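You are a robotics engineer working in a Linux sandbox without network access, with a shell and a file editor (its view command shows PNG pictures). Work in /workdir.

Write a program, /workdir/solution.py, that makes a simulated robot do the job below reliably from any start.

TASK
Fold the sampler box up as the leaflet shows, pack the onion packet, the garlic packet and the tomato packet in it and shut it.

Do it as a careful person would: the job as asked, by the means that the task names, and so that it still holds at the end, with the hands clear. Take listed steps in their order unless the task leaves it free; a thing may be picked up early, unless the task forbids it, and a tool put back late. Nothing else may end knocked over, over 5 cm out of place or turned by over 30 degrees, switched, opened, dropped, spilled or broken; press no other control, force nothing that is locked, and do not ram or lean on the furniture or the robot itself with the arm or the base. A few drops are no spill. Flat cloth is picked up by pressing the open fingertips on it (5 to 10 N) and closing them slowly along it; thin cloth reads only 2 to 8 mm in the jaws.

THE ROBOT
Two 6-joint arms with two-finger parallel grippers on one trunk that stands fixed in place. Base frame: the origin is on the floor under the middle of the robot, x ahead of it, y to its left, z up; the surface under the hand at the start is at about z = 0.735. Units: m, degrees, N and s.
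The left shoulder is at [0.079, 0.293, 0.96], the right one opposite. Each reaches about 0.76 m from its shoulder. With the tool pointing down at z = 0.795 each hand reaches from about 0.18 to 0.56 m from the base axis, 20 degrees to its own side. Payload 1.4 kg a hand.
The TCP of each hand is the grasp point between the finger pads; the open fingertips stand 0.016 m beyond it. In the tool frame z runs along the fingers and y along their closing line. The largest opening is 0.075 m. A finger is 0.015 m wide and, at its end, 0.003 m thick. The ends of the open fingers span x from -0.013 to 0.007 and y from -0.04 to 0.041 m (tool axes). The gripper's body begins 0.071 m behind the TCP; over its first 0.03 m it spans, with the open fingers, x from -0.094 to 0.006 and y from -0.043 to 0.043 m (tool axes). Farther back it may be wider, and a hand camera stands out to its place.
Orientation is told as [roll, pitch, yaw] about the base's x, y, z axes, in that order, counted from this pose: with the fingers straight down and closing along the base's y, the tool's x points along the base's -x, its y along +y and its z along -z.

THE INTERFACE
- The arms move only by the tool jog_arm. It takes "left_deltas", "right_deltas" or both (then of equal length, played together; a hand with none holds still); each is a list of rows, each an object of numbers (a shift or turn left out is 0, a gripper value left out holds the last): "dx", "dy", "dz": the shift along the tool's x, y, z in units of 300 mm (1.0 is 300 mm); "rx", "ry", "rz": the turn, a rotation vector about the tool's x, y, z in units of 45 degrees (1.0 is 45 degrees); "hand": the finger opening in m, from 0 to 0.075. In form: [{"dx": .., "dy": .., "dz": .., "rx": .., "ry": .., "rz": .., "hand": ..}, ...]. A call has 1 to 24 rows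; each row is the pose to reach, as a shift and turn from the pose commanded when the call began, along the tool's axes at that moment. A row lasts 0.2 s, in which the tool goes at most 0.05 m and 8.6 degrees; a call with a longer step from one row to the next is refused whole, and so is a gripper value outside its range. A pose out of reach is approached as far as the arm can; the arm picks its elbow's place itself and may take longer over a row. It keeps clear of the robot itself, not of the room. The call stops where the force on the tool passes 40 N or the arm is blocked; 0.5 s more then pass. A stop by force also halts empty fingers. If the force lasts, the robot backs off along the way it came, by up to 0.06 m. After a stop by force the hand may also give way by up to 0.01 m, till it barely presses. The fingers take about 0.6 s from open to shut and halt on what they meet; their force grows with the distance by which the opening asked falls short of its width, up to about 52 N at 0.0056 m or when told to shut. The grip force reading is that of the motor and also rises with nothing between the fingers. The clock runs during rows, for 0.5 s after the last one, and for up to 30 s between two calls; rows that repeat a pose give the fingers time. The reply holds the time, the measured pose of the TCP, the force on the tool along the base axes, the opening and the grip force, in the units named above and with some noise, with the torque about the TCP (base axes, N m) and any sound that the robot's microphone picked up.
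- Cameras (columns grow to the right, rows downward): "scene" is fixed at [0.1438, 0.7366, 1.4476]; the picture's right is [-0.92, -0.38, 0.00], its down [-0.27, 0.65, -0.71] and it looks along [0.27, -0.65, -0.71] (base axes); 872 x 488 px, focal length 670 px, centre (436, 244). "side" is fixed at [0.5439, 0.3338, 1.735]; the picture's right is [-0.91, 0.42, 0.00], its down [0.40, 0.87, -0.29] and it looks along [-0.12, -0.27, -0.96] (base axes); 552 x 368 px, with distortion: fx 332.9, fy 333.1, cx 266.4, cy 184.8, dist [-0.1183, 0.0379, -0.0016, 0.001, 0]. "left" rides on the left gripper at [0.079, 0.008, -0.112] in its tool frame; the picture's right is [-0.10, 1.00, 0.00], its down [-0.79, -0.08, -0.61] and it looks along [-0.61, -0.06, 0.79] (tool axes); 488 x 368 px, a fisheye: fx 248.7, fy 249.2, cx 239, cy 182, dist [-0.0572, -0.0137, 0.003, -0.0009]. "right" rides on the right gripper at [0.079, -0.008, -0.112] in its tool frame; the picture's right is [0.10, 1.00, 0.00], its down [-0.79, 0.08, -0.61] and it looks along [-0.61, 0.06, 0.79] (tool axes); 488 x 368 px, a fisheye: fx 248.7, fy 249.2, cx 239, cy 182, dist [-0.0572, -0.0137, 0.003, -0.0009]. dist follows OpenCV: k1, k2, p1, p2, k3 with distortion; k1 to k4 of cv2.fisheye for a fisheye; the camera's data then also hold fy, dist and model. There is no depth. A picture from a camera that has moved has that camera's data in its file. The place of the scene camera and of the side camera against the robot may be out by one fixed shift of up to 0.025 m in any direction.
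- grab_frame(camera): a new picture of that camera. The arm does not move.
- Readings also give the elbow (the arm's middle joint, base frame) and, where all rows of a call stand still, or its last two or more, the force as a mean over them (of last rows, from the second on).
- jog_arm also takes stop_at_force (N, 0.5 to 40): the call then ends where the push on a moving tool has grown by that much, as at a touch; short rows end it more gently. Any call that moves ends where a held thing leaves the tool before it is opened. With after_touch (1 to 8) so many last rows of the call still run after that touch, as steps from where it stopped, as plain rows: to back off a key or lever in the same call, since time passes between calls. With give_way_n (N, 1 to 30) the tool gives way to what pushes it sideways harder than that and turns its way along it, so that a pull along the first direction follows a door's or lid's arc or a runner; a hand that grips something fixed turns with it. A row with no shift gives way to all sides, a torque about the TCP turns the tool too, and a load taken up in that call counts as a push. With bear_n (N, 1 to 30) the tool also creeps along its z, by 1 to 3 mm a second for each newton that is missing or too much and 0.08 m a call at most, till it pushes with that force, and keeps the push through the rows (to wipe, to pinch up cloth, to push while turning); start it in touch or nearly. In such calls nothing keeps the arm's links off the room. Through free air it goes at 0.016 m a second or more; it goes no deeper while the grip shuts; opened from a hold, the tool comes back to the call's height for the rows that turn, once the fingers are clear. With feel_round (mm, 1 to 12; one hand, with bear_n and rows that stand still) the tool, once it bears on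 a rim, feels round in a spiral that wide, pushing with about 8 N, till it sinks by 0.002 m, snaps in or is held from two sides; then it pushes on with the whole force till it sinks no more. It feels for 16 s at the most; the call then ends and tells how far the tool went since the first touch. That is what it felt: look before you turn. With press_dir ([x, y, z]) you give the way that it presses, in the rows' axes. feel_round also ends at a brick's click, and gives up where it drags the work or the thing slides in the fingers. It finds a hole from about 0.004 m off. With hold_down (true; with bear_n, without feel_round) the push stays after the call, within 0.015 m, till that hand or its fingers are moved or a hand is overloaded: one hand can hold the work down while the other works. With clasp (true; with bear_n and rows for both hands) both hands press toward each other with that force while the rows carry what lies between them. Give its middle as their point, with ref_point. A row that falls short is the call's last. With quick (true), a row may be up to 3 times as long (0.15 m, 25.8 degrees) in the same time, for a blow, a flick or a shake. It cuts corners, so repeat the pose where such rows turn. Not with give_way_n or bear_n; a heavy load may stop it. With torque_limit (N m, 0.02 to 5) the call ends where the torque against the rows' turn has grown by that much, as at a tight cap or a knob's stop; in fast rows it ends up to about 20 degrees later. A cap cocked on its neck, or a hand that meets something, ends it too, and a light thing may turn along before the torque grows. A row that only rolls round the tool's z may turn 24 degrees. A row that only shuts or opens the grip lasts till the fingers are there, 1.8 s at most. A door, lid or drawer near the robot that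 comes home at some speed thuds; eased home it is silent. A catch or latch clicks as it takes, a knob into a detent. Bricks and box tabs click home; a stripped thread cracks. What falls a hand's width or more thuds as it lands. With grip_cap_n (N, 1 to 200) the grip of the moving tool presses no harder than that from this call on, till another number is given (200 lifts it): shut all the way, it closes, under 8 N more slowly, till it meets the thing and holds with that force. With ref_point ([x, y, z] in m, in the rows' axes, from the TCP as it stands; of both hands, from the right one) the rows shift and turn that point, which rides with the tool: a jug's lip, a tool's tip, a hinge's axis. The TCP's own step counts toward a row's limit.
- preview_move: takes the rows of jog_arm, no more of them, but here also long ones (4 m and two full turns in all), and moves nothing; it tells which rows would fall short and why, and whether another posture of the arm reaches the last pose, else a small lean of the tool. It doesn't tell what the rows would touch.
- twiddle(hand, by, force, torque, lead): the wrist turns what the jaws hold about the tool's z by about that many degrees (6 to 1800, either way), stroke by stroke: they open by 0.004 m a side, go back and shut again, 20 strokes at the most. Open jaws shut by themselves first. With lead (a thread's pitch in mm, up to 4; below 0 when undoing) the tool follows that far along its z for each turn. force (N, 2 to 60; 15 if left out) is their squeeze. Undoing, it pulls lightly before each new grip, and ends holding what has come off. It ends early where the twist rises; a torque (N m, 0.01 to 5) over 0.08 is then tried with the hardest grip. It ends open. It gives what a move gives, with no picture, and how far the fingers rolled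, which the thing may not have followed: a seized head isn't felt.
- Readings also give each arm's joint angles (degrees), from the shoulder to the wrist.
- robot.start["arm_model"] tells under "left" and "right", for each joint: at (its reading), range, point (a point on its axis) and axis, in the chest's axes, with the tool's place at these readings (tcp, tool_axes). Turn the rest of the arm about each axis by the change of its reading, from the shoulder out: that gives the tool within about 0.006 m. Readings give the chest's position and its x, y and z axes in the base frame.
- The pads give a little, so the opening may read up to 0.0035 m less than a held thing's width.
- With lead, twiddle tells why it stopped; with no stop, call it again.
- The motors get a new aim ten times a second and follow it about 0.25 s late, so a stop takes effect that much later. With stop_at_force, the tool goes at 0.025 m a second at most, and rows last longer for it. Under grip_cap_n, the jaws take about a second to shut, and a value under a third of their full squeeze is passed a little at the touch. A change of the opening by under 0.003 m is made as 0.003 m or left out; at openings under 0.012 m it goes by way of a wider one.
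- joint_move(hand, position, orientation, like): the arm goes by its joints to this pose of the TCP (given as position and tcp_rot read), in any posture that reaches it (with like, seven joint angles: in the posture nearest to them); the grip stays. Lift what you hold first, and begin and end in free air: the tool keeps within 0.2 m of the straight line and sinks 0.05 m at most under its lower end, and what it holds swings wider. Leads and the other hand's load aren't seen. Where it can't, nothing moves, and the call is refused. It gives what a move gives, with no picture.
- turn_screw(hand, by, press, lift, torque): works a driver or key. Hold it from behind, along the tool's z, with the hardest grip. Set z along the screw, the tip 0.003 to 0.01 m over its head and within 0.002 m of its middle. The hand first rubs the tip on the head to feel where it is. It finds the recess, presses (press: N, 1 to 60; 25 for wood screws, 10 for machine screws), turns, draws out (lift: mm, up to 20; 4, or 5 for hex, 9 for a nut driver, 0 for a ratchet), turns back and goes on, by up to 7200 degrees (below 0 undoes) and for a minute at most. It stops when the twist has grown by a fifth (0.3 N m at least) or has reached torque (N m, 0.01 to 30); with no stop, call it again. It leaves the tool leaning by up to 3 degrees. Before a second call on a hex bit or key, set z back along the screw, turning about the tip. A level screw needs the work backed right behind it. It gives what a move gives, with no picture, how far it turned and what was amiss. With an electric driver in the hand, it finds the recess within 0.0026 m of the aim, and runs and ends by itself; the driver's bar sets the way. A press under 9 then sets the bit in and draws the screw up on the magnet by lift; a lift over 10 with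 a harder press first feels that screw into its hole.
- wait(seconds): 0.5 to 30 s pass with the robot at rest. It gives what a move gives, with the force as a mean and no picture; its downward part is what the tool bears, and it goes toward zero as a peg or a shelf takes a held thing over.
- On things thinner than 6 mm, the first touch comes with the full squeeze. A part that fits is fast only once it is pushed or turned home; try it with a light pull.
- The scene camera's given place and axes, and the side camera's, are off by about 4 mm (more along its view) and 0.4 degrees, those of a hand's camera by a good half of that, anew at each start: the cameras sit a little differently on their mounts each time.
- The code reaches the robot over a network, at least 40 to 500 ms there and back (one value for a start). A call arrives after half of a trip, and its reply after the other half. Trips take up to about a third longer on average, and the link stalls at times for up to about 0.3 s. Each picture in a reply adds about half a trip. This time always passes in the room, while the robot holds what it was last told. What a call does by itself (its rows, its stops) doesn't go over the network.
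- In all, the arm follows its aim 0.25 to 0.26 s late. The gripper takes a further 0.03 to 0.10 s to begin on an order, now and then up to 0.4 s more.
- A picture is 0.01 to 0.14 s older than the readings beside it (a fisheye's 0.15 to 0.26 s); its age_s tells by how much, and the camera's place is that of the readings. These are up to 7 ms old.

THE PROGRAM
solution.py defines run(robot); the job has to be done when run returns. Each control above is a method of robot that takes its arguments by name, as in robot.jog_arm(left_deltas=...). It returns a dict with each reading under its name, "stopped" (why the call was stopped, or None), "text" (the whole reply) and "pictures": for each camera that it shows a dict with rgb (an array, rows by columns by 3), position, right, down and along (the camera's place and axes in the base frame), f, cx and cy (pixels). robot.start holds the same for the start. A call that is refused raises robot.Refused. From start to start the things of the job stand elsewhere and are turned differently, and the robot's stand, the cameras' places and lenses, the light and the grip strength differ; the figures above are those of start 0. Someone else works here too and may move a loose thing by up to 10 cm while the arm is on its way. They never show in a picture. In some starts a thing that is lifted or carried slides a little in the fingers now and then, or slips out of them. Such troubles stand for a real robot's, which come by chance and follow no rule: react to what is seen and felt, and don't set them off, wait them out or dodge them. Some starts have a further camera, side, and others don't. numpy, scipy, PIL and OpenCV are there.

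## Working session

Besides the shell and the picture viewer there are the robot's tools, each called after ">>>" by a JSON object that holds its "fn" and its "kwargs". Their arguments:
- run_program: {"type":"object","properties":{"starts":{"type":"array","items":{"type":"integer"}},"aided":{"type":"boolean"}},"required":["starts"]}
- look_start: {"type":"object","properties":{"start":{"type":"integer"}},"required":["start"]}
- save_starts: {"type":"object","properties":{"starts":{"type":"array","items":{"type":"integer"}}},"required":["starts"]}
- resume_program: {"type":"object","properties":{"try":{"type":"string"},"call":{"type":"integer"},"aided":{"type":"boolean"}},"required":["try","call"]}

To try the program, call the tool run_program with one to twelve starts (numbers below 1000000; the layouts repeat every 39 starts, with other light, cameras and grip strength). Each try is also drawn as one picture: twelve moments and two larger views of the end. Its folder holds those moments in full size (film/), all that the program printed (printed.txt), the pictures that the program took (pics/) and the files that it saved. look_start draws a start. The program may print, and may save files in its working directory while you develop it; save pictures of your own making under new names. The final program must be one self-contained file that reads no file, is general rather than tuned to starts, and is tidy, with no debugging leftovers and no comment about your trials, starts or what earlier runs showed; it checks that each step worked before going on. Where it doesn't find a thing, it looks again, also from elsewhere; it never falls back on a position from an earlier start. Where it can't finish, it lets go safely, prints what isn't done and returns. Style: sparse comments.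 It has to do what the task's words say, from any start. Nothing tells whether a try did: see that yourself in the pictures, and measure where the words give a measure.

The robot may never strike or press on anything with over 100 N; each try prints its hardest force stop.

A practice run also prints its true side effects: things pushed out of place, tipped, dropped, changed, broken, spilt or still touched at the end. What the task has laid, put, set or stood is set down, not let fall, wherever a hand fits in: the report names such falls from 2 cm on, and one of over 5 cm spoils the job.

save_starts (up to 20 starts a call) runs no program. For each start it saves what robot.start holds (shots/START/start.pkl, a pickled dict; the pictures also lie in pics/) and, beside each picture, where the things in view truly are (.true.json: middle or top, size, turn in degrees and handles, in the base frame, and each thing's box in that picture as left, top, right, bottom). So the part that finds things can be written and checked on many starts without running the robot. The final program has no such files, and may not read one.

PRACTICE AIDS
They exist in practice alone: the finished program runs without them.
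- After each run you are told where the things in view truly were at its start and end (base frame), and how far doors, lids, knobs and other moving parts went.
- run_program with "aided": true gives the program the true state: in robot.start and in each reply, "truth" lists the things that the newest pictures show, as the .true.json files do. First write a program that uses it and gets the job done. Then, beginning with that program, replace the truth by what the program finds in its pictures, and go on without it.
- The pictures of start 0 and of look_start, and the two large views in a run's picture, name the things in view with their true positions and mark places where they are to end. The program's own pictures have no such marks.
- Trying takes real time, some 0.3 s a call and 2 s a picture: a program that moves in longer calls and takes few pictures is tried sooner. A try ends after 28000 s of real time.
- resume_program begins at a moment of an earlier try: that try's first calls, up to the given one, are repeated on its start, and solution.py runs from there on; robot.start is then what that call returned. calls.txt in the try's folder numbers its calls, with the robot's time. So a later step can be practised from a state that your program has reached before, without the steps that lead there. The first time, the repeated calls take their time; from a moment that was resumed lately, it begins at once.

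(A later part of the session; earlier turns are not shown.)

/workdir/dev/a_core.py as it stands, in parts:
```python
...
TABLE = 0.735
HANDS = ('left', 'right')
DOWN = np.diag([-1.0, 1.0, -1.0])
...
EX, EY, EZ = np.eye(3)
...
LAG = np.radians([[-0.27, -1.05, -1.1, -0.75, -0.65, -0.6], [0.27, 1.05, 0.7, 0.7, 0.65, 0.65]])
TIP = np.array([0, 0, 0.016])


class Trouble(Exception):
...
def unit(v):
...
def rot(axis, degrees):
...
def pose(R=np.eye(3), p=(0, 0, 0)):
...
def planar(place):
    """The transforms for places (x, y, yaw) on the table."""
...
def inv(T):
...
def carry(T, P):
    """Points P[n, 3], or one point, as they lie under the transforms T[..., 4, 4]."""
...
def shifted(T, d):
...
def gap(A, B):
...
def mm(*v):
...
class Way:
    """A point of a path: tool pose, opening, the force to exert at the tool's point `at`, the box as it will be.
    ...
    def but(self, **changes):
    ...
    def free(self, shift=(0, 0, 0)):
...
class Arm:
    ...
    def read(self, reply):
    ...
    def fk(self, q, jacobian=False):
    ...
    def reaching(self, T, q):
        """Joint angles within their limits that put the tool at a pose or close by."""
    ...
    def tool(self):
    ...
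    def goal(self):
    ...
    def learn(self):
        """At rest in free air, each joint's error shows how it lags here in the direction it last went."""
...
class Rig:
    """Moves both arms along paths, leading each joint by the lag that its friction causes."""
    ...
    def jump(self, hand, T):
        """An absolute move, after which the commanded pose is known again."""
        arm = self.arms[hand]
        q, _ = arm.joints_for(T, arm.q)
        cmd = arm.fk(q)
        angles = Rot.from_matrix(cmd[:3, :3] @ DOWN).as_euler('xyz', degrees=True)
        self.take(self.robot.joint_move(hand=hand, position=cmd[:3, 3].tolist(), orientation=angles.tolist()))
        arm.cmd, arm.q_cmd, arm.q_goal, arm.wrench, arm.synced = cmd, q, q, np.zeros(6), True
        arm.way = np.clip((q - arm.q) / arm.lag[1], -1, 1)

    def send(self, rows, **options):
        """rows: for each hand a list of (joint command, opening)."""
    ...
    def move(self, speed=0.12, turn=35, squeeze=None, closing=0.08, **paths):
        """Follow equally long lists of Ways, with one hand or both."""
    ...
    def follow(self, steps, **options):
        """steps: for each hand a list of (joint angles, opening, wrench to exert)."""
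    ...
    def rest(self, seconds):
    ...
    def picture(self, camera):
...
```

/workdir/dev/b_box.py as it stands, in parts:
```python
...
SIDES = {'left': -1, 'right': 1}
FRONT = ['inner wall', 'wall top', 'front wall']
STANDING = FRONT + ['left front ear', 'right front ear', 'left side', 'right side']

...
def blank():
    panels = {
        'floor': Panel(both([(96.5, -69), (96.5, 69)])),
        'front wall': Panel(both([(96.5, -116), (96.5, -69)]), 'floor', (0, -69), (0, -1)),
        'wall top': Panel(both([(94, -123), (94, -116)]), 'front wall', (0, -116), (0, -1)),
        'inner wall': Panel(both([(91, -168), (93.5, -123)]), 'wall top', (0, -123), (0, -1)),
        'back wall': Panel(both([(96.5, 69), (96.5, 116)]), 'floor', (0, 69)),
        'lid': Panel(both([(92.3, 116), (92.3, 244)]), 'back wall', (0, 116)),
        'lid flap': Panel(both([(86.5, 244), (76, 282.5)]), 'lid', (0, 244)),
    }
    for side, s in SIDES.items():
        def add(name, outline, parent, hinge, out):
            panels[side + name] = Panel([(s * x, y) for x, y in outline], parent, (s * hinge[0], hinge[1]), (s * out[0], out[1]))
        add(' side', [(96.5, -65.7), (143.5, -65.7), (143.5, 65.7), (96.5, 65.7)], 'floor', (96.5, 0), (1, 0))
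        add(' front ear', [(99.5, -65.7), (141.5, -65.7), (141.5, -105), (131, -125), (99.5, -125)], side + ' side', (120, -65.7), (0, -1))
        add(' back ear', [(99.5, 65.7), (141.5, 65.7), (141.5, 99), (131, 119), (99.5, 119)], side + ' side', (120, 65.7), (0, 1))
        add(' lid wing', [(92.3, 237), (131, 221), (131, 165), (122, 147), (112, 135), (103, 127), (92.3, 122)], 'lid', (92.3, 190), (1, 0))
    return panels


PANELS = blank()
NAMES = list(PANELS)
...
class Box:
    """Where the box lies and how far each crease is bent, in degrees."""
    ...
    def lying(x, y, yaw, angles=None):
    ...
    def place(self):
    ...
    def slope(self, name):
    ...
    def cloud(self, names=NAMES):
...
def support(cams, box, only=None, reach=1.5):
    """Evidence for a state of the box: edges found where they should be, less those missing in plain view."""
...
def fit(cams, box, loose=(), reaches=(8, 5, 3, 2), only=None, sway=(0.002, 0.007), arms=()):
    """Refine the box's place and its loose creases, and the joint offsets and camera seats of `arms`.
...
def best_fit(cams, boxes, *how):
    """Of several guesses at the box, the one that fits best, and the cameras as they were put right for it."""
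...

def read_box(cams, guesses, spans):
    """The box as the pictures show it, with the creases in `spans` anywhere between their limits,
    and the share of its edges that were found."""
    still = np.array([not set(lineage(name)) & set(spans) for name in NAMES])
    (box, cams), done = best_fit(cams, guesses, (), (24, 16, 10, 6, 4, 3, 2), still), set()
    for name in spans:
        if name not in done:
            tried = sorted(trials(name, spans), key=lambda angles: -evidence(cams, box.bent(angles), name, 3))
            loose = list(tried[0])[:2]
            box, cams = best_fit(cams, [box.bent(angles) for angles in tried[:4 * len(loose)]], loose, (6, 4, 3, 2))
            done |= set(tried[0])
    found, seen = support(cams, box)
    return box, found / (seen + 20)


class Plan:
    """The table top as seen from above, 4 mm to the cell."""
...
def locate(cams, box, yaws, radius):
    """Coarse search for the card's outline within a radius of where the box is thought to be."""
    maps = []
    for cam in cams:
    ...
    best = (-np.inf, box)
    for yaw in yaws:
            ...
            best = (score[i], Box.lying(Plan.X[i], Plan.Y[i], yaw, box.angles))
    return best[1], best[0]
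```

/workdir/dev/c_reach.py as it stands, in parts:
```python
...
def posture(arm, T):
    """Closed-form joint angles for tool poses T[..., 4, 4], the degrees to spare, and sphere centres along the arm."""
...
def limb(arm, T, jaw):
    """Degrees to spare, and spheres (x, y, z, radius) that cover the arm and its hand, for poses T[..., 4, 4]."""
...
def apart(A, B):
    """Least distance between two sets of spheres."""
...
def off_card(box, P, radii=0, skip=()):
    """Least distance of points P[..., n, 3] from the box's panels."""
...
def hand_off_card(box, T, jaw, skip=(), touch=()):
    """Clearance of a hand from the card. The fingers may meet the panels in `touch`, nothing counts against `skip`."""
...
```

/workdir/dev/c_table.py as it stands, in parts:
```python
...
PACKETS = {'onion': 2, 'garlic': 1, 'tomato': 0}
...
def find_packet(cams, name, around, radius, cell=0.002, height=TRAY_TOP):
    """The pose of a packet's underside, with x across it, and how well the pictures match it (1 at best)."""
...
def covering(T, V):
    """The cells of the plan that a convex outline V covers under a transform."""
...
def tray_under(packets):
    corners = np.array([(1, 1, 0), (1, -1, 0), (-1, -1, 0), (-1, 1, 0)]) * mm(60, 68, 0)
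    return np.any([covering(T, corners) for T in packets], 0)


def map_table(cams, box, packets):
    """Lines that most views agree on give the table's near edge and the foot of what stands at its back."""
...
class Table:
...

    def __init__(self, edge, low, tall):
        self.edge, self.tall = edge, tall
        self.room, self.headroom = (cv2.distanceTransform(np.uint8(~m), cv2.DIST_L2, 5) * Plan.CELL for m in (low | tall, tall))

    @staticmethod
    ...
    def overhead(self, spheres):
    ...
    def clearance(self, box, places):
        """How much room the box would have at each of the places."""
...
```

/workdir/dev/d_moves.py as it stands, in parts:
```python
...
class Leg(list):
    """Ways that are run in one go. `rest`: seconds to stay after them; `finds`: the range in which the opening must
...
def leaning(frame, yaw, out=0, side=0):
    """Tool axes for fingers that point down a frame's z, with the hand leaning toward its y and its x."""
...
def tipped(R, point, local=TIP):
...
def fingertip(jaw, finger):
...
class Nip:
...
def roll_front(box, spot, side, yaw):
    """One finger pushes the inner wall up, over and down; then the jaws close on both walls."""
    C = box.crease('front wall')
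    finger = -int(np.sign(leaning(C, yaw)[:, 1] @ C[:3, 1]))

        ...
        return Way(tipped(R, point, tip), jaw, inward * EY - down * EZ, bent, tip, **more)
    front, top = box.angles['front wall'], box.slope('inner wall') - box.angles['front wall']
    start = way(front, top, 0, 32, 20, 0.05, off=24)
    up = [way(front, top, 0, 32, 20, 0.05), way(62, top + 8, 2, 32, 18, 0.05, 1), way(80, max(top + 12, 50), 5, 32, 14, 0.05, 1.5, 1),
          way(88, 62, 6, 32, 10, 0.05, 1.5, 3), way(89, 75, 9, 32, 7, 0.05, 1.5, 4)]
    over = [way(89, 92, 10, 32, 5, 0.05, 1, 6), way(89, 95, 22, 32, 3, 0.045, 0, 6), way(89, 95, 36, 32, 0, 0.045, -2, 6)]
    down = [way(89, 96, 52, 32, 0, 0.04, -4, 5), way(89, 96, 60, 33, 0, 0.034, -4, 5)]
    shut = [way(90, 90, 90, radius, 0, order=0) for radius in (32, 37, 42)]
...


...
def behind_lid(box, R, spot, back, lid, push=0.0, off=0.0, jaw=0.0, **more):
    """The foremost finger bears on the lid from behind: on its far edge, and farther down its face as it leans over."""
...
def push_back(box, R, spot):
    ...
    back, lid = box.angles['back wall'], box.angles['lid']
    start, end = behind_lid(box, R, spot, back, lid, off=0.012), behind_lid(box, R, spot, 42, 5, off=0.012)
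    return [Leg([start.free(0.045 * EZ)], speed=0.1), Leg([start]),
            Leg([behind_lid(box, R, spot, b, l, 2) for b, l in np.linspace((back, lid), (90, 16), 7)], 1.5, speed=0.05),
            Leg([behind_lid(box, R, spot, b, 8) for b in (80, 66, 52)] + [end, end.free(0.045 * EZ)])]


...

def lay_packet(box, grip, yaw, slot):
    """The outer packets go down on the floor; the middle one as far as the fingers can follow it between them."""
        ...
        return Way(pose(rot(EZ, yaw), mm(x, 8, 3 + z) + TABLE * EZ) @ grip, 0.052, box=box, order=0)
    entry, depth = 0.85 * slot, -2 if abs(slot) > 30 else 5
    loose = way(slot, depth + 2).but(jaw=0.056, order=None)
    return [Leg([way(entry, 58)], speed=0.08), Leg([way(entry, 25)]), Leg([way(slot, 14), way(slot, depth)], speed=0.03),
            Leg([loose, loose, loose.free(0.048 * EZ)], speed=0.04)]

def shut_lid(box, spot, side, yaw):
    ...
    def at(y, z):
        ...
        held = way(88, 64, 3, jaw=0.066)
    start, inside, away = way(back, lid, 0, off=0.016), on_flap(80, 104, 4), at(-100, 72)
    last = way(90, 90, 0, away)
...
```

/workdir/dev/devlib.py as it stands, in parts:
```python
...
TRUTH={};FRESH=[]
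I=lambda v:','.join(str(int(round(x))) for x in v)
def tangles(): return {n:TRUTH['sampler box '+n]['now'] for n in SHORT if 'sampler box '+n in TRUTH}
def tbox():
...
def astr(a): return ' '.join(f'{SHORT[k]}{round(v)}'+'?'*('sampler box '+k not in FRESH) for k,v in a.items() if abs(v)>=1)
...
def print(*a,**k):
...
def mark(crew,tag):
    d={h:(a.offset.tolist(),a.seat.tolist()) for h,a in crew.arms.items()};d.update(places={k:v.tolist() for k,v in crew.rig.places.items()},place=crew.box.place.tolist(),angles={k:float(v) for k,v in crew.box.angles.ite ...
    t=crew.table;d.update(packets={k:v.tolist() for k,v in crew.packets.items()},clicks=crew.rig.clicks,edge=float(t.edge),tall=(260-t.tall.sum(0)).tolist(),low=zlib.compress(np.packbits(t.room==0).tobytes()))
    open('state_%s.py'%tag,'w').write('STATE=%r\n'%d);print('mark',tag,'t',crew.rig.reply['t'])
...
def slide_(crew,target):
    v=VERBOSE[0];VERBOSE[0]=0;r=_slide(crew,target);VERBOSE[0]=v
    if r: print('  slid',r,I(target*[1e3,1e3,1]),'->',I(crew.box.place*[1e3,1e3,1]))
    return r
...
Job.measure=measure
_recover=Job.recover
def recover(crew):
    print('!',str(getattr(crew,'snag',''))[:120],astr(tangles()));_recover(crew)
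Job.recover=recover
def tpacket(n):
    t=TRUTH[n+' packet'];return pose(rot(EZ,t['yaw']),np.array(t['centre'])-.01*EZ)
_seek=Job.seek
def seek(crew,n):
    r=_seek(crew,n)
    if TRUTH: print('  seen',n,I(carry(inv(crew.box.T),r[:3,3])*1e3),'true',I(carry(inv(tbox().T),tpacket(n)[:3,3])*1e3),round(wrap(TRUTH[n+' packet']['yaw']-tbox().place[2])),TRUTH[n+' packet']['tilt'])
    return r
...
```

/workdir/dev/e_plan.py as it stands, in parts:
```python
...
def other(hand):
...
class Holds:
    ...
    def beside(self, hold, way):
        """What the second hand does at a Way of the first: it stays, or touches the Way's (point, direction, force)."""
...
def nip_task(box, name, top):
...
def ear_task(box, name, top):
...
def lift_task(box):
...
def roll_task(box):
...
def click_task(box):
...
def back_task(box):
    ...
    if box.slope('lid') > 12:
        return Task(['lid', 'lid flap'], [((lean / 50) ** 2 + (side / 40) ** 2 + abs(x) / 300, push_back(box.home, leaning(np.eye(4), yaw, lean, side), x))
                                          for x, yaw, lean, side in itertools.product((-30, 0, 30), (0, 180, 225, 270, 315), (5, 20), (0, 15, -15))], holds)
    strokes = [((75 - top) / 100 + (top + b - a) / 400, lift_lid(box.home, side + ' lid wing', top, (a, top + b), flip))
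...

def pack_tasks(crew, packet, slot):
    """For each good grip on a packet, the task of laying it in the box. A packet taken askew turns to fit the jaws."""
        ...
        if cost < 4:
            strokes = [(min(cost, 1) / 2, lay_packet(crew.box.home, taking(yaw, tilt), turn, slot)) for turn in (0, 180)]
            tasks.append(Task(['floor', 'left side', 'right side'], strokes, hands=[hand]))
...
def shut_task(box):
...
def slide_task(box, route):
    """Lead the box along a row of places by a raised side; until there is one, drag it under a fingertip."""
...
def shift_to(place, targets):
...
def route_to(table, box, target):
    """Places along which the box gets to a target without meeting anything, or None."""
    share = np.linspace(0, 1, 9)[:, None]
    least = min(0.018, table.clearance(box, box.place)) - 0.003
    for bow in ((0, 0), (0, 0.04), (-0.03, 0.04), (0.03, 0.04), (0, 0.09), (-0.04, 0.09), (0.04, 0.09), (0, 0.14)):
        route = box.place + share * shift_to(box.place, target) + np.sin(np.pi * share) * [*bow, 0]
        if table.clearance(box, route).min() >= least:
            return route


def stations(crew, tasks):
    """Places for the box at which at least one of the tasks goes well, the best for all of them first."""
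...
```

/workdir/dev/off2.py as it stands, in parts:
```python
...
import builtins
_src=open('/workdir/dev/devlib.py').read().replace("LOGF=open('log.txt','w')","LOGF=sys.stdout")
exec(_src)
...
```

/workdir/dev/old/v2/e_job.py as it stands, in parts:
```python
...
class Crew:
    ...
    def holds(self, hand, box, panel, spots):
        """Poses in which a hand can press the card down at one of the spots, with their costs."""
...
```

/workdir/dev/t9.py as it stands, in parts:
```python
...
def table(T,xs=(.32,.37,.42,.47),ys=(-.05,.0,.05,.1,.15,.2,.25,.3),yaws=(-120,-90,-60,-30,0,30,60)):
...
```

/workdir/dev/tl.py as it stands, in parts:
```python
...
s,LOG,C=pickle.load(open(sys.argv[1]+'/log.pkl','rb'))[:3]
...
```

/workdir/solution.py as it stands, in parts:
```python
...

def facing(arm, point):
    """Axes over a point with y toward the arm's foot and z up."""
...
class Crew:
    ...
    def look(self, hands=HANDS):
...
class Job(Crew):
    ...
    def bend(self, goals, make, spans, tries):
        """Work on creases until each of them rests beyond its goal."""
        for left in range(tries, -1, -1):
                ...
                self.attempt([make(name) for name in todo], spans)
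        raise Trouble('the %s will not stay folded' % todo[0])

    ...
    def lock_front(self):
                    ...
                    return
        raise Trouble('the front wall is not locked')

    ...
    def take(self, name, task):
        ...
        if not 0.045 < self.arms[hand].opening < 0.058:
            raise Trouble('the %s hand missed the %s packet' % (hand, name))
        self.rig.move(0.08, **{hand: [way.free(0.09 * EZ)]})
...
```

```bash
cd /workdir/dev; cp -r /workdir/dev /workdir/dev_bak_073; cat > f_crew.py <<'E'


# ---------------------------------------------------------------- getting about

def facing(arm, point):
    """Axes over a point with y toward the arm's foot and z up."""
    y = unit(np.r_[arm.points[0, :2] - point[:2], 0])
    return pose(np.column_stack([np.cross(y, EZ), y, EZ]), point)


class Crew:
    """Both hands at the table: where things are, and how the arms get about between them."""

    def __init__(self, robot):
        self.rig = Rig(robot)
        self.arms = self.rig.arms
        self.box = self.table = self.laden = None
        self.packets, self.extra, self.setbacks = {}, 0.0, 0
        self.parks = {h: pose(rot(EZ, s * 5) @ DOWN, (0.3, s * 0.33, TABLE + 0.24)) for h, s in zip(HANDS, (1, -1))}

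    def room_for(self, hand, T, jaw):
        """Clearance of a hand in free air, from the table's things and from the card."""
        spare, spheres = limb(self.arms[hand], T, jaw)
        low = np.minimum((spheres[..., 9:, :] @ [0, 0, 1, -1]).min(-1) - TABLE - 0.03, (spare - 3) / 800)
        if self.table:
            low = np.minimum(low, self.table.overhead(spheres))
        if hand == self.laden:
            low = np.minimum(low, off_card(self.box, carry(T, TIP[None]), 0.06))
        return low if self.box is None else np.minimum(low, hand_off_card(self.box, T, jaw) - 0.008)

    def stops(self, hand, start, end):
        """Joint angles at which an arm may halt: the two ends, its park, and each end lifted, swung out and drawn in."""
        arm = self.arms[hand]
        park = posture(arm, self.parks[hand])[0] - arm.offset
        stops = [start, end, park]
        for q in (start, end):
            lifted, spare, _ = posture(arm, shifted(arm.fk(q), 0.07 * EZ))
            stops += [lifted] * int(spare > 3) + [q + np.radians([swing, -14, 0, 6, 0, 0]) for swing in (0, -25)] + [np.r_[q[0], park[1:4], q[4:]]]
        return np.array(stops[:2] + [np.clip(q, arm.limits[:, 0] + 0.08, arm.limits[:, 1] - 0.08) for q in stops[2:]])

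    def route(self, stops, jaws, barred):
        """The shortest clear row of stops for both arms, and how close the arms come on it."""
        @lru_cache(maxsize=None)
        def leg(k, i, j):
            arm = self.arms[HANDS[k]]
            T = arm.fk(np.linspace(stops[k][i], stops[k][j], 20) + arm.offset)
            room = self.room_for(HANDS[k], T, jaws[k])
            return limb(arm, T, jaws[k])[1], room.min() >= min(0, room[0] * (i < 2), room[-1] * (j < 2)) - 0.002
        left, right = (np.abs(s[:, None] - s).max(-1) for s in stops)
        left, right = left[:, None, :, None], right[None, :, None, :]
        length = np.maximum(left, right) + 0.2 * (left + right)
        least = min(0.03, *(apart(leg(0, i, i)[0][0], leg(1, i, i)[0][0]) for i in (0, 1))) - 0.003
        queue, done = [(0, 0, [(0, 0)], [])], set()
        while queue:
            _, cost, route, gaps = heapq.heappop(queue)
            here = route[-1]
            if here in done:
                continue
            if len(gaps) < len(route) - 1:
                (A, free_a), (B, free_b) = (leg(k, route[-2][k], here[k]) for k in (0, 1))
                between = apart(A, B)
                if free_a and free_b and between.min() > least and route[-2:] not in barred:
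                    cost += 30 * np.maximum(0.07 - between, 0).mean()
                    heapq.heappush(queue, (cost + length[here][1, 1], cost, route, gaps + [between.min()]))
            elif here == (1, 1):
                return route, min(gaps)
            else:
                done.add(here)
                for node, step in np.ndenumerate(length[here] + cost + 0.1):
                    heapq.heappush(queue, (step + length[node][1, 1], step, route + [node], gaps))
        raise Trouble('no clear way for the arms')

    def travel(self, **goals):
        """Bring hands to Ways in free air, round each other and over the card."""
        arms, barred = list(self.arms.values()), []
        ends = [arm.reaching(goals[h].T, posture(arm, goals[h].T)[0]) if h in goals else arm.q_goal for h, arm in self.arms.items()]
        grips = [goals[h].grip if h in goals and h != self.laden else arm.jaw for h, arm in self.arms.items()]
        stops = [self.stops(arm.name, arm.q_goal, end) for arm, end in zip(arms, ends)]

        def along(route, k, shares):
            return [stops[k][a[k]] + (stops[k][b[k]] - stops[k][a[k]]) * s for a, b in zip(route, route[1:]) for s in shares(a, b)]

        def allowed(route):
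            shares = np.linspace(0, 1, 24 // (len(route) - 1) + 1)[1:]
            return self.rig.allowed(**{arm.name: [Way(arm.fk(q + arm.offset)) for q in along(route, k, lambda a, b: shares)] for k, arm in enumerate(arms)})

        def eased(a, b):
            span = max(np.abs((stops[k][b[k]] - stops[k][a[k]]) * [14, 14, 11, 8.5, 8.5, 8.5]).max() for k in (0, 1))
            s = np.linspace(0, 1, int(span) + 3)[1:]
            return s + 0.6 * s * (1 - s) * (2 * s - 1)
        while True:
            route, closest = self.route(stops, [max(arm.opening, grip) for arm, grip in zip(arms, grips)], barred)
            if closest > 0.08 or allowed(route):
                break
            if len(barred) > 7:
                raise Trouble('no clear way for the arms')
            end = next((n for n in range(2, len(route)) if not allowed(route[:n])), len(route))
            barred.append(route[end - 2:end])
        for arm in arms:
            arm.lag = LAG.copy()
        self.rig.follow({arm.name: [(q, grips[k], np.zeros(6)) for q in along(route, k, eased)] for k, arm in enumerate(arms)})

    def park(self):
        self.travel(**{h: Way(self.parks[h], 0.075) for h in HANDS})

    def recover(self):
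        """Open the hands unless one carries a packet, draw them off whatever they touch, and park them."""
        for h, arm in self.arms.items():
            for step in range(5):
                low = arm.tool[2, 3] < TABLE + 0.13
                with contextlib.suppress(Trouble):
                    if low and step == 0 and 0.0015 < arm.opening < 0.07 and h != self.laden:
                        self.rig.move(0.08, squeeze=200, **{h: [Way(arm.tool, min(arm.opening + 0.02 + 0.05 * (arm.opening > 0.014), 0.075))] * 2})
                    elif low and step:
                        way = Way(arm.tool, arm.jaw)
                        self.rig.move(0.08, **{h: [way.back(0.04) if self.rig.allowed(**{h: [way.back(0.04)]}) else way.free(0.03 * EZ)]})
        for _ in range(3):
            with contextlib.suppress(Trouble):
                self.park()
                break
        for h, arm in self.arms.items():
            if not arm.synced or gap(arm.tool, self.parks[h])[0] > 0.05:
                with contextlib.suppress(Trouble):
                    self.rig.jump(h, shifted(self.parks[h], 0.01 * EZ))

    # ------------------------------------------------------------ looking

    def viewpoint(self, hand, point, roll=0, height=0.17, lean=(0, 0), avoid=None):
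        """A pose in easy reach from which a hand's camera has the point well in its picture."""
        arm = self.arms[hand]
        frame = facing(arm, point)
        options = []
        for back, out, rise in itertools.product(np.arange(0, 0.4, 0.02), (0, 12, 24), (0, 0.05)):
            R = leaning(frame, 90 + roll, lean[0] + out, lean[1])
            options.append((back + out / 300 + 2 * rise, pose(R, point + (height + rise) * EZ + (back + 0.3 * height - 0.03) * frame[:3, 1])))
        T = np.array([T for _, T in options])
        spare, spheres = limb(arm, T, 0.075)
        score = np.minimum(spare, 12) / 20 - [c for c, _ in options] + 10 * np.minimum(self.room_for(hand, T, 0.075) - 0.01, 0)
        if avoid is not None:
            score += 20 * np.minimum(apart(spheres, avoid) - 0.07, 0)
        return Way(T[score.argmax()], 0.075)

    def gaze(self, point, hands=HANDS, **how):
        """Pictures of a point from the hands, which go where they see it; the nearer hand has the first choice."""
        goals, avoid = {h: Way(self.parks[h], 0.075) for h in HANDS}, None
        for h in sorted(hands, key=lambda h: np.linalg.norm(self.arms[h].points[0] - point)):
            if len(hands) == 1:
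                avoid = limb(self.arms[other(h)], self.parks[other(h)], 0.075)[1]
            view = self.viewpoint(h, point, avoid=avoid, **how)
            spheres = limb(self.arms[h], view.T, 0.075)[1]
            if avoid is None or apart(spheres, avoid) > 0.06:
                goals[h], avoid = view, spheres
        try:
            self.travel(**goals)
        except Trouble:
            self.recover()
        return [self.rig.picture(h) for h in hands]

    def survey(self):
        """Find the blank, and take from views of it how the arms and cameras truly stand."""
        rig, arms = self.rig, list(self.arms.values())
        for h, arm in self.arms.items():
            rig.jump(h, shifted(arm.tool, 0.01 * EZ))
        near = [rig.picture(h) for h in HANDS]
        self.park()
        for _ in range(3):
            cams = [rig.picture(c) for c in rig.cameras]
            self.box = locate(near + cams, Box.lying(0.4, 0.1, 0), range(-180, 180, 6), 0.6)
            for h, (roll, height, lean) in itertools.product(HANDS, VIEWS):
                cams += self.gaze(carry(self.box.T, mm(0, 50, 0)), [h], roll=roll, height=height, lean=lean)
            self.box = fit(cams, self.box, reaches=(24, 16, 10, 6, 4, 3, 2, 2), sway=(0.0015, 0.005), arms=arms)
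            if min(agreement([cam], self.box) for cam in (cams[0], cams[-1], cams[-5])) > 0.55:
                break
            for arm in arms:
                arm.offset, arm.seat = np.zeros(6), np.eye(4)
            self.park()
            near = [rig.picture(h) for h in HANDS]
        else:
            raise Trouble('the blank is not to be seen')
        rig.places = {c: cam.T for c, cam in zip(rig.cameras, cams)}
        self.packets = {name: find_packet(cams, name, (0.48, -0.15), 0.36, 0.004)[0] for name in PACKETS}
        self.packets = {name: self.seek(name) for name in PACKETS}
        self.table = map_table(cams, self.box, self.packets.values())

    def in_box(self, packet):
        x, y, _ = carry(inv(self.box.T) @ packet, mm(24, 42, 0) * SQUARE).T
        return np.abs(x).max() < 0.095 and np.abs(y - 0.004).max() < 0.066

    def seek(self, name):
        """Where a packet lies: looked for where it was, then all over the table from several places."""
        spots = [self.packets[name][:3, 3], self.box.T[:3, 3], *(np.array([0.45, y, TABLE]) for y in (-0.3, -0.1, 0.1, 0.3))]
        for spot, roll in zip(spots * 2, [0] * len(spots) + [60] * len(spots)):
            cams = self.gaze(spot, ['left' if spot[1] > 0.05 else 'right'], roll=roll)
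            packet, score = find_packet(cams, name, spot, 0.16)
            if score > 0.45:
                if self.table is None or self.table.at(self.table.tray, packet[:3, 3]):
                    return packet
                return find_packet(cams, name, packet[:3, 3], 0.03, height=TABLE + 0.002)[0]
        raise Trouble('the %s packet is not to be seen' % name)

    def mind_packets(self):
        """Bring the map up to date with the packets that lie outside the box."""
        outside = [name for name, packet in self.packets.items() if not self.in_box(packet)]
        if outside:
            cams = self.gaze(np.mean([self.packets[name][:3, 3] for name in outside], 0), ['right'])
        for name in outside:
            packet, score = find_packet(cams, name, self.packets[name][:3, 3], 0.03)
            if score < 0.35 or gap(packet, self.packets[name])[0] > 0.015:
                self.packets[name] = self.seek(name)
                if not self.in_box(self.packets[name]):
                    self.table.add(tray_under([self.packets[name]]))

    def measure(self, spans):
        """Find the box anew, with the creases that may have moved within their spans."""
        cams = [self.rig.picture(c) for c in HANDS]
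        for roll in (0, 50, -50):
            cams += self.gaze(self.box.cloud(list(spans) or ['floor']).mean(0) * [1, 1, 0] + TABLE * EZ, roll=roll)
            cams += [self.rig.picture(c) for c in self.rig.cameras]
            share, box = read_box(cams, self.box, spans)
            if share < 0.75:
                moved = locate(cams[-2 - len(self.rig.cameras):], box, box.place[2] + np.arange(-42, 43, 6), 0.18 + abs(roll) / 300)
                share, box = max((share, box), read_box(cams, moved, spans), key=lambda found: found[0])
            if share > 0.6:
                self.box = box
                return
            cams = []
        raise Trouble('the box is not to be made out')

    # ------------------------------------------------------------ running strokes

    def approach(self, task):
        """Bring the hands over the start of the best stroke, and aim it by a last look."""
        trusted = False
        for _ in range(8):
            G, options = planar(self.box.place), task.options(self, self.box.place, 4)
            if not options:
                break
            _, hand, i, hold = options[self.setbacks % len(options)]
            helper = Way(self.parks[other(hand)], 0.075) if hold is None else Way(shifted(G @ hold, 0.06 * EZ))
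            try:
                self.travel(**{hand: task.strokes[i][0][0].moved(G).free(0.045 * EZ), other(hand): helper})
            except Trouble:
                self.setbacks += 1
                self.recover()
                continue
            share, box = read_box([self.rig.picture(c) for c in (hand, 'scene')], self.box, {})
            if share < 0.6 and not trusted:
                self.measure({})
                trusted = gap(G, planar(self.box.place))[0] < 0.01
                continue
            self.box = box
            distance, angle = gap(G, planar(box.place))
            if distance + angle / 300 > 0.02:
                continue
            G, paths = planar(box.place), []
            for leg in task.strokes[i]:
                paths.append({hand: [way.moved(G) for way in leg]})
                if hold is not None:
                    paths[-1][other(hand)] = [task.holds.beside(hold, way).moved(G) for way in leg]
            whole = {h: [way for path in paths for way in path[h]] for h in paths[0]}
            if self.rig.allowed(**{h: [ways[0].free(0.012 * EZ), *ways[::len(ways) // 22 + 1], ways[-1].free(0.035 * EZ)] for h, ways in whole.items()}):
                return hand, task.strokes[i], paths
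            self.setbacks += 1
        raise Trouble('no way to get at the %s' % task.name)

    def perform(self, task):
        hand, legs, paths = self.approach(task)
        self.rig.move(**legs[0].options, **{h: [ways[0] if h == hand else ways[0].free(0.012 * EZ)] for h, ways in paths[0].items()})
        for h, (way,) in paths[0].items():
            self.arms[h].learn()
            if h != hand:
                self.rig.move(0.08, **{h: [way.but(force=0.2 * way.force, speed=0.015), way]})
        for leg, path in zip(legs[1:], paths[1:]):
            self.run(hand, leg, path)
        self.rig.move(0.12, **{h: [ways[-1].free(z * EZ) for z in ((0.015, 0.035) if h == hand else (0, 0.06))] for h, ways in paths[-1].items()})

    def run(self, hand, leg, path):
        if leg.unless and leg.unless[0] < self.arms[hand].opening < leg.unless[1]:
            return
        if leg[-1].aid:
            hand = other(hand)
        arm, last = self.arms[hand], path[hand][-1]
        direction = unit(last.force) if leg[-1].aid else -EZ
        self.extra *= bool(leg.firm)
        self.rig.move(**{'speed': 0.06, **leg.options, **path, hand: [w.but(force=w.force + self.extra * direction) for w in path[hand]]})
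        for _ in range(4 if leg.firm else 0):
            short = (carry(last.T, last.at) - carry(arm.tool, last.at)) @ direction
            if short < 0.003:
                break
            self.extra = min(self.extra + 190 * short, leg.firm)
            self.rig.move(0.04, **{hand: [last.but(force=last.force + self.extra * direction)]})
        if leg.rest:
            self.rig.rest(leg.rest)
        if leg.finds and not leg.finds[0] < arm.opening < leg.finds[1]:
            raise Trouble('the %s hand missed its grip' % hand)

    def slide(self, target):
        """Bring the box to a place, or a part of the way there; tells whether there was a way."""
        route = route_to(self.table, self.box, target)
        for count in (9, 7, 5, 3) if route is not None else ():
            task = slide_task(self.box, route[:count])
            if task.options(self, self.box.place):
                self.perform(task)
                self.box = Box.lying(*route[count - 1], self.box.angles)
                self.measure({})
                return count
        return 0

    def prepare(self, tasks):
        """The task that goes best, after the box has been brought to where one goes well."""
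        if not tasks:
            raise Trouble('it is out of reach')
        for good in (0.9, 1.3, 1.8, 2.5):
            best = min(tasks, key=lambda task: task.cost(self, self.box.place))
            if best.cost(self, self.box.place) < good:
                break
            if good == 0.9:
                self.mind_packets()
            for target in stations(self, tasks)[:12]:
                if np.abs(shift_to(self.box.place, target) * [1, 1, 0.003]).max() > 0.012 and self.slide(target):
                    break
        return best
E
cat > g_job.py <<'E'


# ---------------------------------------------------------------- the job

EARS = [name for name in NAMES if 'ear' in name]
WINGS = [name for name in NAMES if 'wing' in name]
SLOTS = (-57, 57, 0)


class Job(Crew):
    def mishap(self, trouble):
        """Get clear after a stroke has broken off; unless the card merely slid off the fingers, another is tried next."""
        self.setbacks += 'left the tool' not in str(trouble)
        self.recover()

    def attempt(self, tasks, spans, tallest=()):
        """Do whichever of the tasks goes best and see what came of it. spans(name) tells what that may have moved,
        `tallest` the angles at which the card would be most in the way."""
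        task = None
        try:
            task = self.prepare(tasks)
            self.perform(task)
            self.box = self.box.bent(dict(tallest))
        except Trouble as trouble:
            self.mishap(trouble)
        self.measure(spans(task.name) if task else {})

    def bend(self, goals, make, spans, tries):
        """Work on creases until each of them rests beyond its goal."""
        def lack():
            return {name: goal - self.bend_of(name) for name, goal in goals.items() if self.bend_of(name) < goal}
        for _ in range(tries):
            before, setbacks = lack(), self.setbacks
            if not before:
                return
            self.attempt([make(name) for name in before], spans)
            gained = len(lack()) < len(before) or sum(lack().values()) < sum(before.values()) - 4
            self.setbacks = 0 if gained else max(self.setbacks, setbacks + 1)
        if lack():
            raise Trouble('the %s will not stay folded' % min(lack()))

    def bend_of(self, name):
        return self.box.slope(name) if name == 'inner wall' else self.box.angles[name]

    def upward(self, name):
        return {name: (max(self.box.angles[name] - 20, -5), 112)}

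    def fold_sides(self):
        self.bend({'left side': 78, 'right side': 78}, lambda name: nip_task(self.box, name, 160), self.upward, 18)

    def fold_ears(self, names=EARS, back=60):
        self.bend({name: 60 if 'front' in name else back for name in names}, lambda name: ear_task(self.box, name, 135 if 'front' in name else 170),
                  lambda name: {PANELS[name].parent: (65, 95), **self.upward(name)}, 3 * len(names) + 2)

    def lock_front(self):
        self.bend({'inner wall': 55}, lambda name: nip_task(self.box, name, 138), lambda name: self.upward('wall top'), 10)
        spans = {'left side': (65, 95), 'right side': (65, 95), 'front wall': (0, 95), 'wall top': (0, 185)}
        for _ in range(9):
            if self.box.angles['front wall'] < 28:
                self.attempt([lift_task(self.box)], lambda name: {**spans, 'front wall': (0, 66), 'wall top': (0, 100)})
                continue
            self.attempt([roll_task(self.box)], lambda name: spans)
            if self.box.angles['front wall'] > 78:
                break
        else:
            raise Trouble('the front wall will not stay up')
        self.box = self.box.bent({**dict.fromkeys(STANDING, 90)})
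        for _ in range(3):
            self.setbacks = 0
            self.attempt([click_task(self.box)], lambda name: {})
            if self.rig.clicks:
                break
        self.measure({'front wall': (20, 95), 'wall top': (60, 185)})
        if self.box.angles['front wall'] < 78:
            raise Trouble('the front wall is not locked')
        self.box = self.box.bent({**dict.fromkeys(STANDING, 90)})

    def tuck_back_ears(self):
        self.fold_ears([name for name in EARS if 'back' in name], 85)

    def fold_lid_edges(self):
        self.bend({**dict.fromkeys(WINGS, 85), 'lid flap': 50}, lambda name: nip_task(self.box, name, 105 if name == 'lid flap' else 170), self.upward, 18)

    def raise_back(self):
        self.bend({'back wall': 34}, lambda name: back_task(self.box), lambda name: {'back wall': (0, 70), 'lid': (-12, 25)}, 8)

    def take(self, name, task):
        """Grip a packet and lift it. Gives the Way at which it was gripped, or None if it was not where expected."""
        hand, packet = task.hands[0], self.packets[name]
        self.travel(**{hand: Way(shifted(packet @ task.take, 0.07 * EZ), 0.073), other(hand): Way(self.parks[other(hand)], 0.075)})
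        found, score = find_packet([self.rig.picture(hand)], name, packet[:3, 3], 0.04, 0.0015, packet[2, 3])
        if score < 0.4 or gap(found, packet)[0] > 0.025 or gap(found, packet)[1] > 12:
            return None
        way = Way(found @ task.take, 0.073)
        self.rig.move(0.08, **{hand: [way.free(0.03 * EZ)]})
        self.arms[hand].learn()
        self.rig.move(0.05, **{hand: [way]})
        way = way.but(jaw=0.052, order=0)
        self.rig.move(squeeze=10, **{hand: [way]})
        self.rig.rest(0.5)
        if not self.holds_packet(hand):
            raise Trouble('the %s hand missed the %s packet' % (hand, name))
        self.rig.move(0.08, **{hand: [way.free(0.07 * EZ)]})
        return way

    def holds_packet(self, hand):
        return 0.044 < self.arms[hand].opening < 0.055

    def stow(self, name):
        """Carry a packet to the freest place in the box; if that fails, lay it back where it came from."""
        taken = [carry(inv(self.box.T), packet[:3, 3])[0] * 1000 for packet in self.packets.values() if self.in_box(packet)]
        slot = max(SLOTS, key=lambda slot: min([50] + [abs(slot - x) for x in taken]))
        task = self.prepare(pack_tasks(self, self.packets[name], slot, any(abs(slot - x) < 44 for x in taken)))
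        hand, way = task.hands[0], self.take(name, task)
        if way is None:
            return
        self.laden = hand
        try:
            self.perform(task)
            self.packets[name] = shifted(self.box.T, self.box.T[:3, 0] * slot / 1000)
        except Trouble:
            self.rig.rest(1)
            if self.holds_packet(hand):
                self.recover()
                self.travel(**{hand: way.free(0.07 * EZ)})
                self.rig.move(0.05, **{hand: [way, way.but(jaw=0.073, order=None), Way(shifted(way.T, 0.07 * EZ), 0.073)]})
            raise
        finally:
            self.laden = None

    def pack(self):
        for _ in range(12):
            self.setbacks %= 4
            name = next((name for name, packet in self.packets.items() if not self.in_box(packet)), None)
            if name is None:
                return
            try:
                self.packets[name] = self.seek(name)
                if not self.in_box(self.packets[name]):
                    self.stow(name)
            except Trouble as trouble:
                self.mishap(trouble)
            self.measure({})
            self.packets[name] = self.seek(name)
        raise Trouble('not all packets are in the box')

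    def shut(self):
        for _ in range(4):
            self.attempt([shut_task(self.box)], lambda name: {'back wall': (22, 92), 'lid': (-6, 100), 'lid flap': (0, 100)}, {'back wall': 60, 'lid': 56})
            if self.box.slope('lid') > 171:
                return
        raise Trouble('the lid will not stay shut')

    def steps(self):
        return [self.survey, self.fold_sides, self.fold_ears, self.lock_front, self.tuck_back_ears, self.fold_lid_edges, self.raise_back, self.pack, self.shut]
E
python3 - <<'E'
def sub(f,*pairs):
    s=open(f).read()
    for a,b in zip(pairs[::2],pairs[1::2]):
        assert a in s,(f,a);s=s.replace(a,b)
    open(f,'w').write(s)
sub('a_core.py',"        self.take(self.robot.joint_move(hand=hand, position=cmd[:3, 3].tolist(), orientation=angles.tolist()))\n",
"""        try:
            self.take(self.robot.joint_move(hand=hand, position=cmd[:3, 3].tolist(), orientation=angles.tolist()))
        except self.robot.Refused as refusal:
            raise Trouble(str(refusal))
""","TIP = np.array([0, 0, 0.016])\n","TIP = np.array([0, 0, 0.016])\nSQUARE = np.array([(1, 1, 0), (1, -1, 0), (-1, -1, 0), (-1, 1, 0)])\n")
sub('b_box.py',"def read_box(cams, guesses, spans):\n    \"\"\"The box as the pictures show it, with the creases in `spans` anywhere between their limits,\n    and the share of its edges that were found.\"\"\"",
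'''def agreement(cams, box):
    found, seen = support(cams, box)
    return found / (seen + 20)


def read_box(cams, box, spans):
    """The share of its edges that are found, and the box, with the creases in `spans` anywhere between their limits."""''',
"best_fit(cams, guesses, ()","best_fit(cams, [box], ()","    found, seen = support(cams, box)\n    return box, found / (seen + 20)","    return agreement(cams, box), box","    return best[1], best[0]","    return best[1]")
sub('c_table.py',"""    corners = np.array([(1, 1, 0), (1, -1, 0), (-1, -1, 0), (-1, 1, 0)]) * mm(60, 68, 0)
    return np.any([covering(T, corners) for T in packets], 0)""","    return np.any([covering(T, SQUARE * mm(60, 68, 0)) for T in packets], 0)",
"""    def __init__(self, edge, low, tall):
        self.edge, self.tall = edge, tall
        self.room, self.headroom = (cv2.distanceTransform(np.uint8(~m), cv2.DIST_L2, 5) * Plan.CELL for m in (low | tall, tall))
""","""    def __init__(self, edge, tray, tall):
        self.edge, self.tray, self.tall, self.taken = edge, tray, tall, tall
        self.add(tray)

    def add(self, cells):
        self.taken = self.taken | cells
        self.room, self.headroom = (cv2.distanceTransform(np.uint8(~m), cv2.DIST_L2, 5) * Plan.CELL for m in (self.taken, self.tall))
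""")
sub('e_plan.py',"def pack_tasks(crew, packet, slot):","def pack_tasks(crew, packet, slot, stacked):","turn, slot)) for turn","turn, slot, stacked)) for turn",
"itertools.product((-30, 0, 30), (0, 180, 225, 270, 315), (5, 20), (0, 15, -15))","itertools.product((-30, 0, 30), (0, 180, 225, 270, 315), (18, 32), (0, 15, -15))","((lean / 50) ** 2 + (side / 40) ** 2 + abs(x) / 300, push_back","((lean / 80) ** 2 + (side / 40) ** 2 + abs(x) / 300, push_back",
"""    share = np.linspace(0, 1, 9)[:, None]
    least = min(0.018, table.clearance(box, box.place)) - 0.003
    for bow in ((0, 0), (0, 0.04), (-0.03, 0.04), (0.03, 0.04), (0, 0.09), (-0.04, 0.09), (0.04, 0.09), (0, 0.14)):
        route = box.place + share * shift_to(box.place, target) + np.sin(np.pi * share) * [*bow, 0]
        if table.clearance(box, route).min() >= least:
            return route
""","""    share, step = np.linspace(0, 1, 33)[:, None], shift_to(box.place, target)
    bows = np.array([(x, y, turn * step[2]) for x in (0, -0.035, 0.035) for y in (0, 0.04, 0.09, 0.14) for turn in (0, -0.2, 0.2)])
    routes = box.place + share * step + np.sin(np.pi * share) * bows[:, None]
    room = table.clearance(box, routes)
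    wanted = np.minimum(0.035, np.minimum(room[0, 0] + 0.1 * share[:, 0], room[0, -1] + 0.1 * share[::-1, 0]))
    lack = np.maximum(wanted - room, 0).max(1)
    best = (lack * 12 + np.hypot(bows[:, 0], bows[:, 1]) + 0.01 * (bows[:, 2] != 0)).argmin()
    return routes[best, ::4] if lack[best] < 0.014 else None
""")
sub('d_moves.py',"def lay_packet(box, grip, yaw, slot):","def lay_packet(box, grip, yaw, slot, stacked):","entry, depth = 0.85 * slot, -2 if abs(slot) > 30 else 5","entry, depth = 0.85 * slot, 17 if stacked else -2 if abs(slot) > 30 else 5",
"Leg([way(slot, 14), way(slot, depth)], speed=0.03)","Leg([way(slot, max(14, depth)), way(slot, depth)], speed=0.03)",
"behind_lid(box, R, spot, back, lid, off=0.012), behind_lid(box, R, spot, 42, 5, off=0.012)","behind_lid(box, R, spot, back, lid, off=0.036), behind_lid(box, R, spot, 42, 5, off=0.025)",
"Leg([behind_lid(box, R, spot, b, l, 2) for b, l in np.linspace((back, lid), (90, 16), 7)], 1.5, speed=0.05)","Leg([behind_lid(box, R, spot, b, l, 2) for b, l in np.linspace((back, lid), (90, 16), 8)], 1.5, speed=0.05)",
"way(back, lid, 0, off=0.016)","way(back, lid, 0, off=0.024 if lid < 30 else 0.016)",
"""    front, top = box.angles['front wall'], box.slope('inner wall') - box.angles['front wall']
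    start = way(front, top, 0, 32, 20, 0.05, off=24)
    up = [way(front, top, 0, 32, 20, 0.05), way(62, top + 8, 2, 32, 18, 0.05, 1), way(80, max(top + 12, 50), 5, 32, 14, 0.05, 1.5, 1),
          way(88, 62, 6, 32, 10, 0.05, 1.5, 3), way(89, 75, 9, 32, 7, 0.05, 1.5, 4)]
    over = [way(89, 92, 10, 32, 5, 0.05, 1, 6), way(89, 95, 22, 32, 3, 0.045, 0, 6), way(89, 95, 36, 32, 0, 0.045, -2, 6)]
""","""
    def shove(front, lean, jaw):
        bent = box.bent({'front wall': front})
        R, tip = rot(C[:3, 0], -lean) @ leaning(C, yaw, 0, side), fingertip(jaw, -finger)
        return Way(tipped(R, carry(bent.frames['front wall'], mm(spot, -106, -2.5)), tip), jaw, 4 * EY, bent, tip)
    front, top = box.angles['front wall'], box.slope('inner wall') - box.angles['front wall']
    over = [way(89, 92, 10, 32, 5, 0.05, 1, 6), way(89, 95, 22, 32, 3, 0.045, 0, 6), way(89, 95, 36, 32, 0, 0.045, -2, 6)]
    if top < 80:
        start = way(front, top, 0, 32, 20, 0.05, off=24)
        up = [way(front, top, 0, 32, 20, 0.05), way(max(front + 4, 62), top + 8, 2, 32, 18, 0.05, 1), way(80, max(top + 12, 50), 5, 32, 14, 0.05, 1.5, 1),
              way(88, max(top + 14, 62), 6, 32, 10, 0.05, 1.5, 3), way(89, max(top + 16, 75), 9, 32, 7, 0.05, 1.5, 4)]
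    else:
        start = shove(front, 30, 0.075).free(-0.018 * EY)
        up = [shove(front, 30, 0.075), shove(max(front, 70), 28, 0.07), shove(89, np.interp(top, [80, 120], [34, 20]), 0.06),
              way(89, 65, top - 62, 32, np.interp(top, [80, 120], [24, 10]), 0.045, 2, 2)]
        over = [w for w in over if w.box.slope('inner wall') > top + 98] or over[-1:]
""",
'''    """One finger pushes the inner wall up, over and down; then the jaws close on both walls."""''','''    """One finger pushes the inner wall up, over and down; then the jaws close on both walls.
    Where the inner wall already hangs over, the other finger first pushes the front wall up."""''')
sub('f_crew.py',"def facing(arm, point):","VIEWS = ((0, 0.2, (0, 0)), (70, 0.13, (5, 15)), (-70, 0.13, (5, -15)), (0, 0.11, (20, 0)))\n\n\ndef facing(arm, point):")
sub('devlib.py',"""_recover=Job.recover
def recover(crew):
    print('!',str(getattr(crew,'snag',''))[:120],astr(tangles()));_recover(crew)
Job.recover=recover""","""_recover=Job.recover
def recover(crew):
    import sys;e=sys.exc_info()[1]
    print('!',str(e).replace('out of reach, approached as far as the arm can','').replace('; the commanded pose is now the measured one','')[:120],astr(tangles()),'t',crew.rig.reply['t']);_recover(crew)
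Job.recover=recover
_read=read_box
def read_box(cams,box,spans):
    r=_read(cams,box,spans)
    if r[0]<.75: print('  share %.2f'%r[0],len(cams),I(r[1].place*[1e3,1e3,1]),TRUTH and I(tbox().place*[1e3,1e3,1]))
    return r""","low=zlib.compress(np.packbits(t.room==0).tobytes())","low=zlib.compress(np.packbits(t.taken&~t.tall).tobytes())",
"    if r: print('  slid'","    if r: print('  slid'")
E
cat lays.py | cut -c1-250
```

```text
from sv import *
def layout(k):
    th=truth(k);st=start(k);arms={h:Arm(h,st) for h in HANDS};box=truebox(th)
    g=th.get('garlic packet');G=pose(rot(EZ,g['yaw']),np.array(g['centre'])-.01*EZ)
    P={n:pose(rot(EZ,g['yaw']+3*s),carry(G,mm(88*s,0,0))) for n,s in zip(PACKETS,(-1,0,1))}
    cams=[Camera(p,arms.get(c)) for c,p in st['pictures'].items()]
    for c in cams: c.links=np.vstack([limb(a,a.tool,0)[1][:7] for a in arms.values() if a is not c.arm])
    _,_=fit(cams,box,reaches=(24,16,10,6,4,3),sway=(.015,.02),slide=1e-4)
    return box,P,map_table(cams,box,P.values())
def layouts():
    f='/workdir/dev/lays.pkl'
    if not os.path.exists(f): pickle.dump({k:layout(k) for k in range(39)},open(f,'wb'))
    return pickle.load(open(f,'rb'))
```

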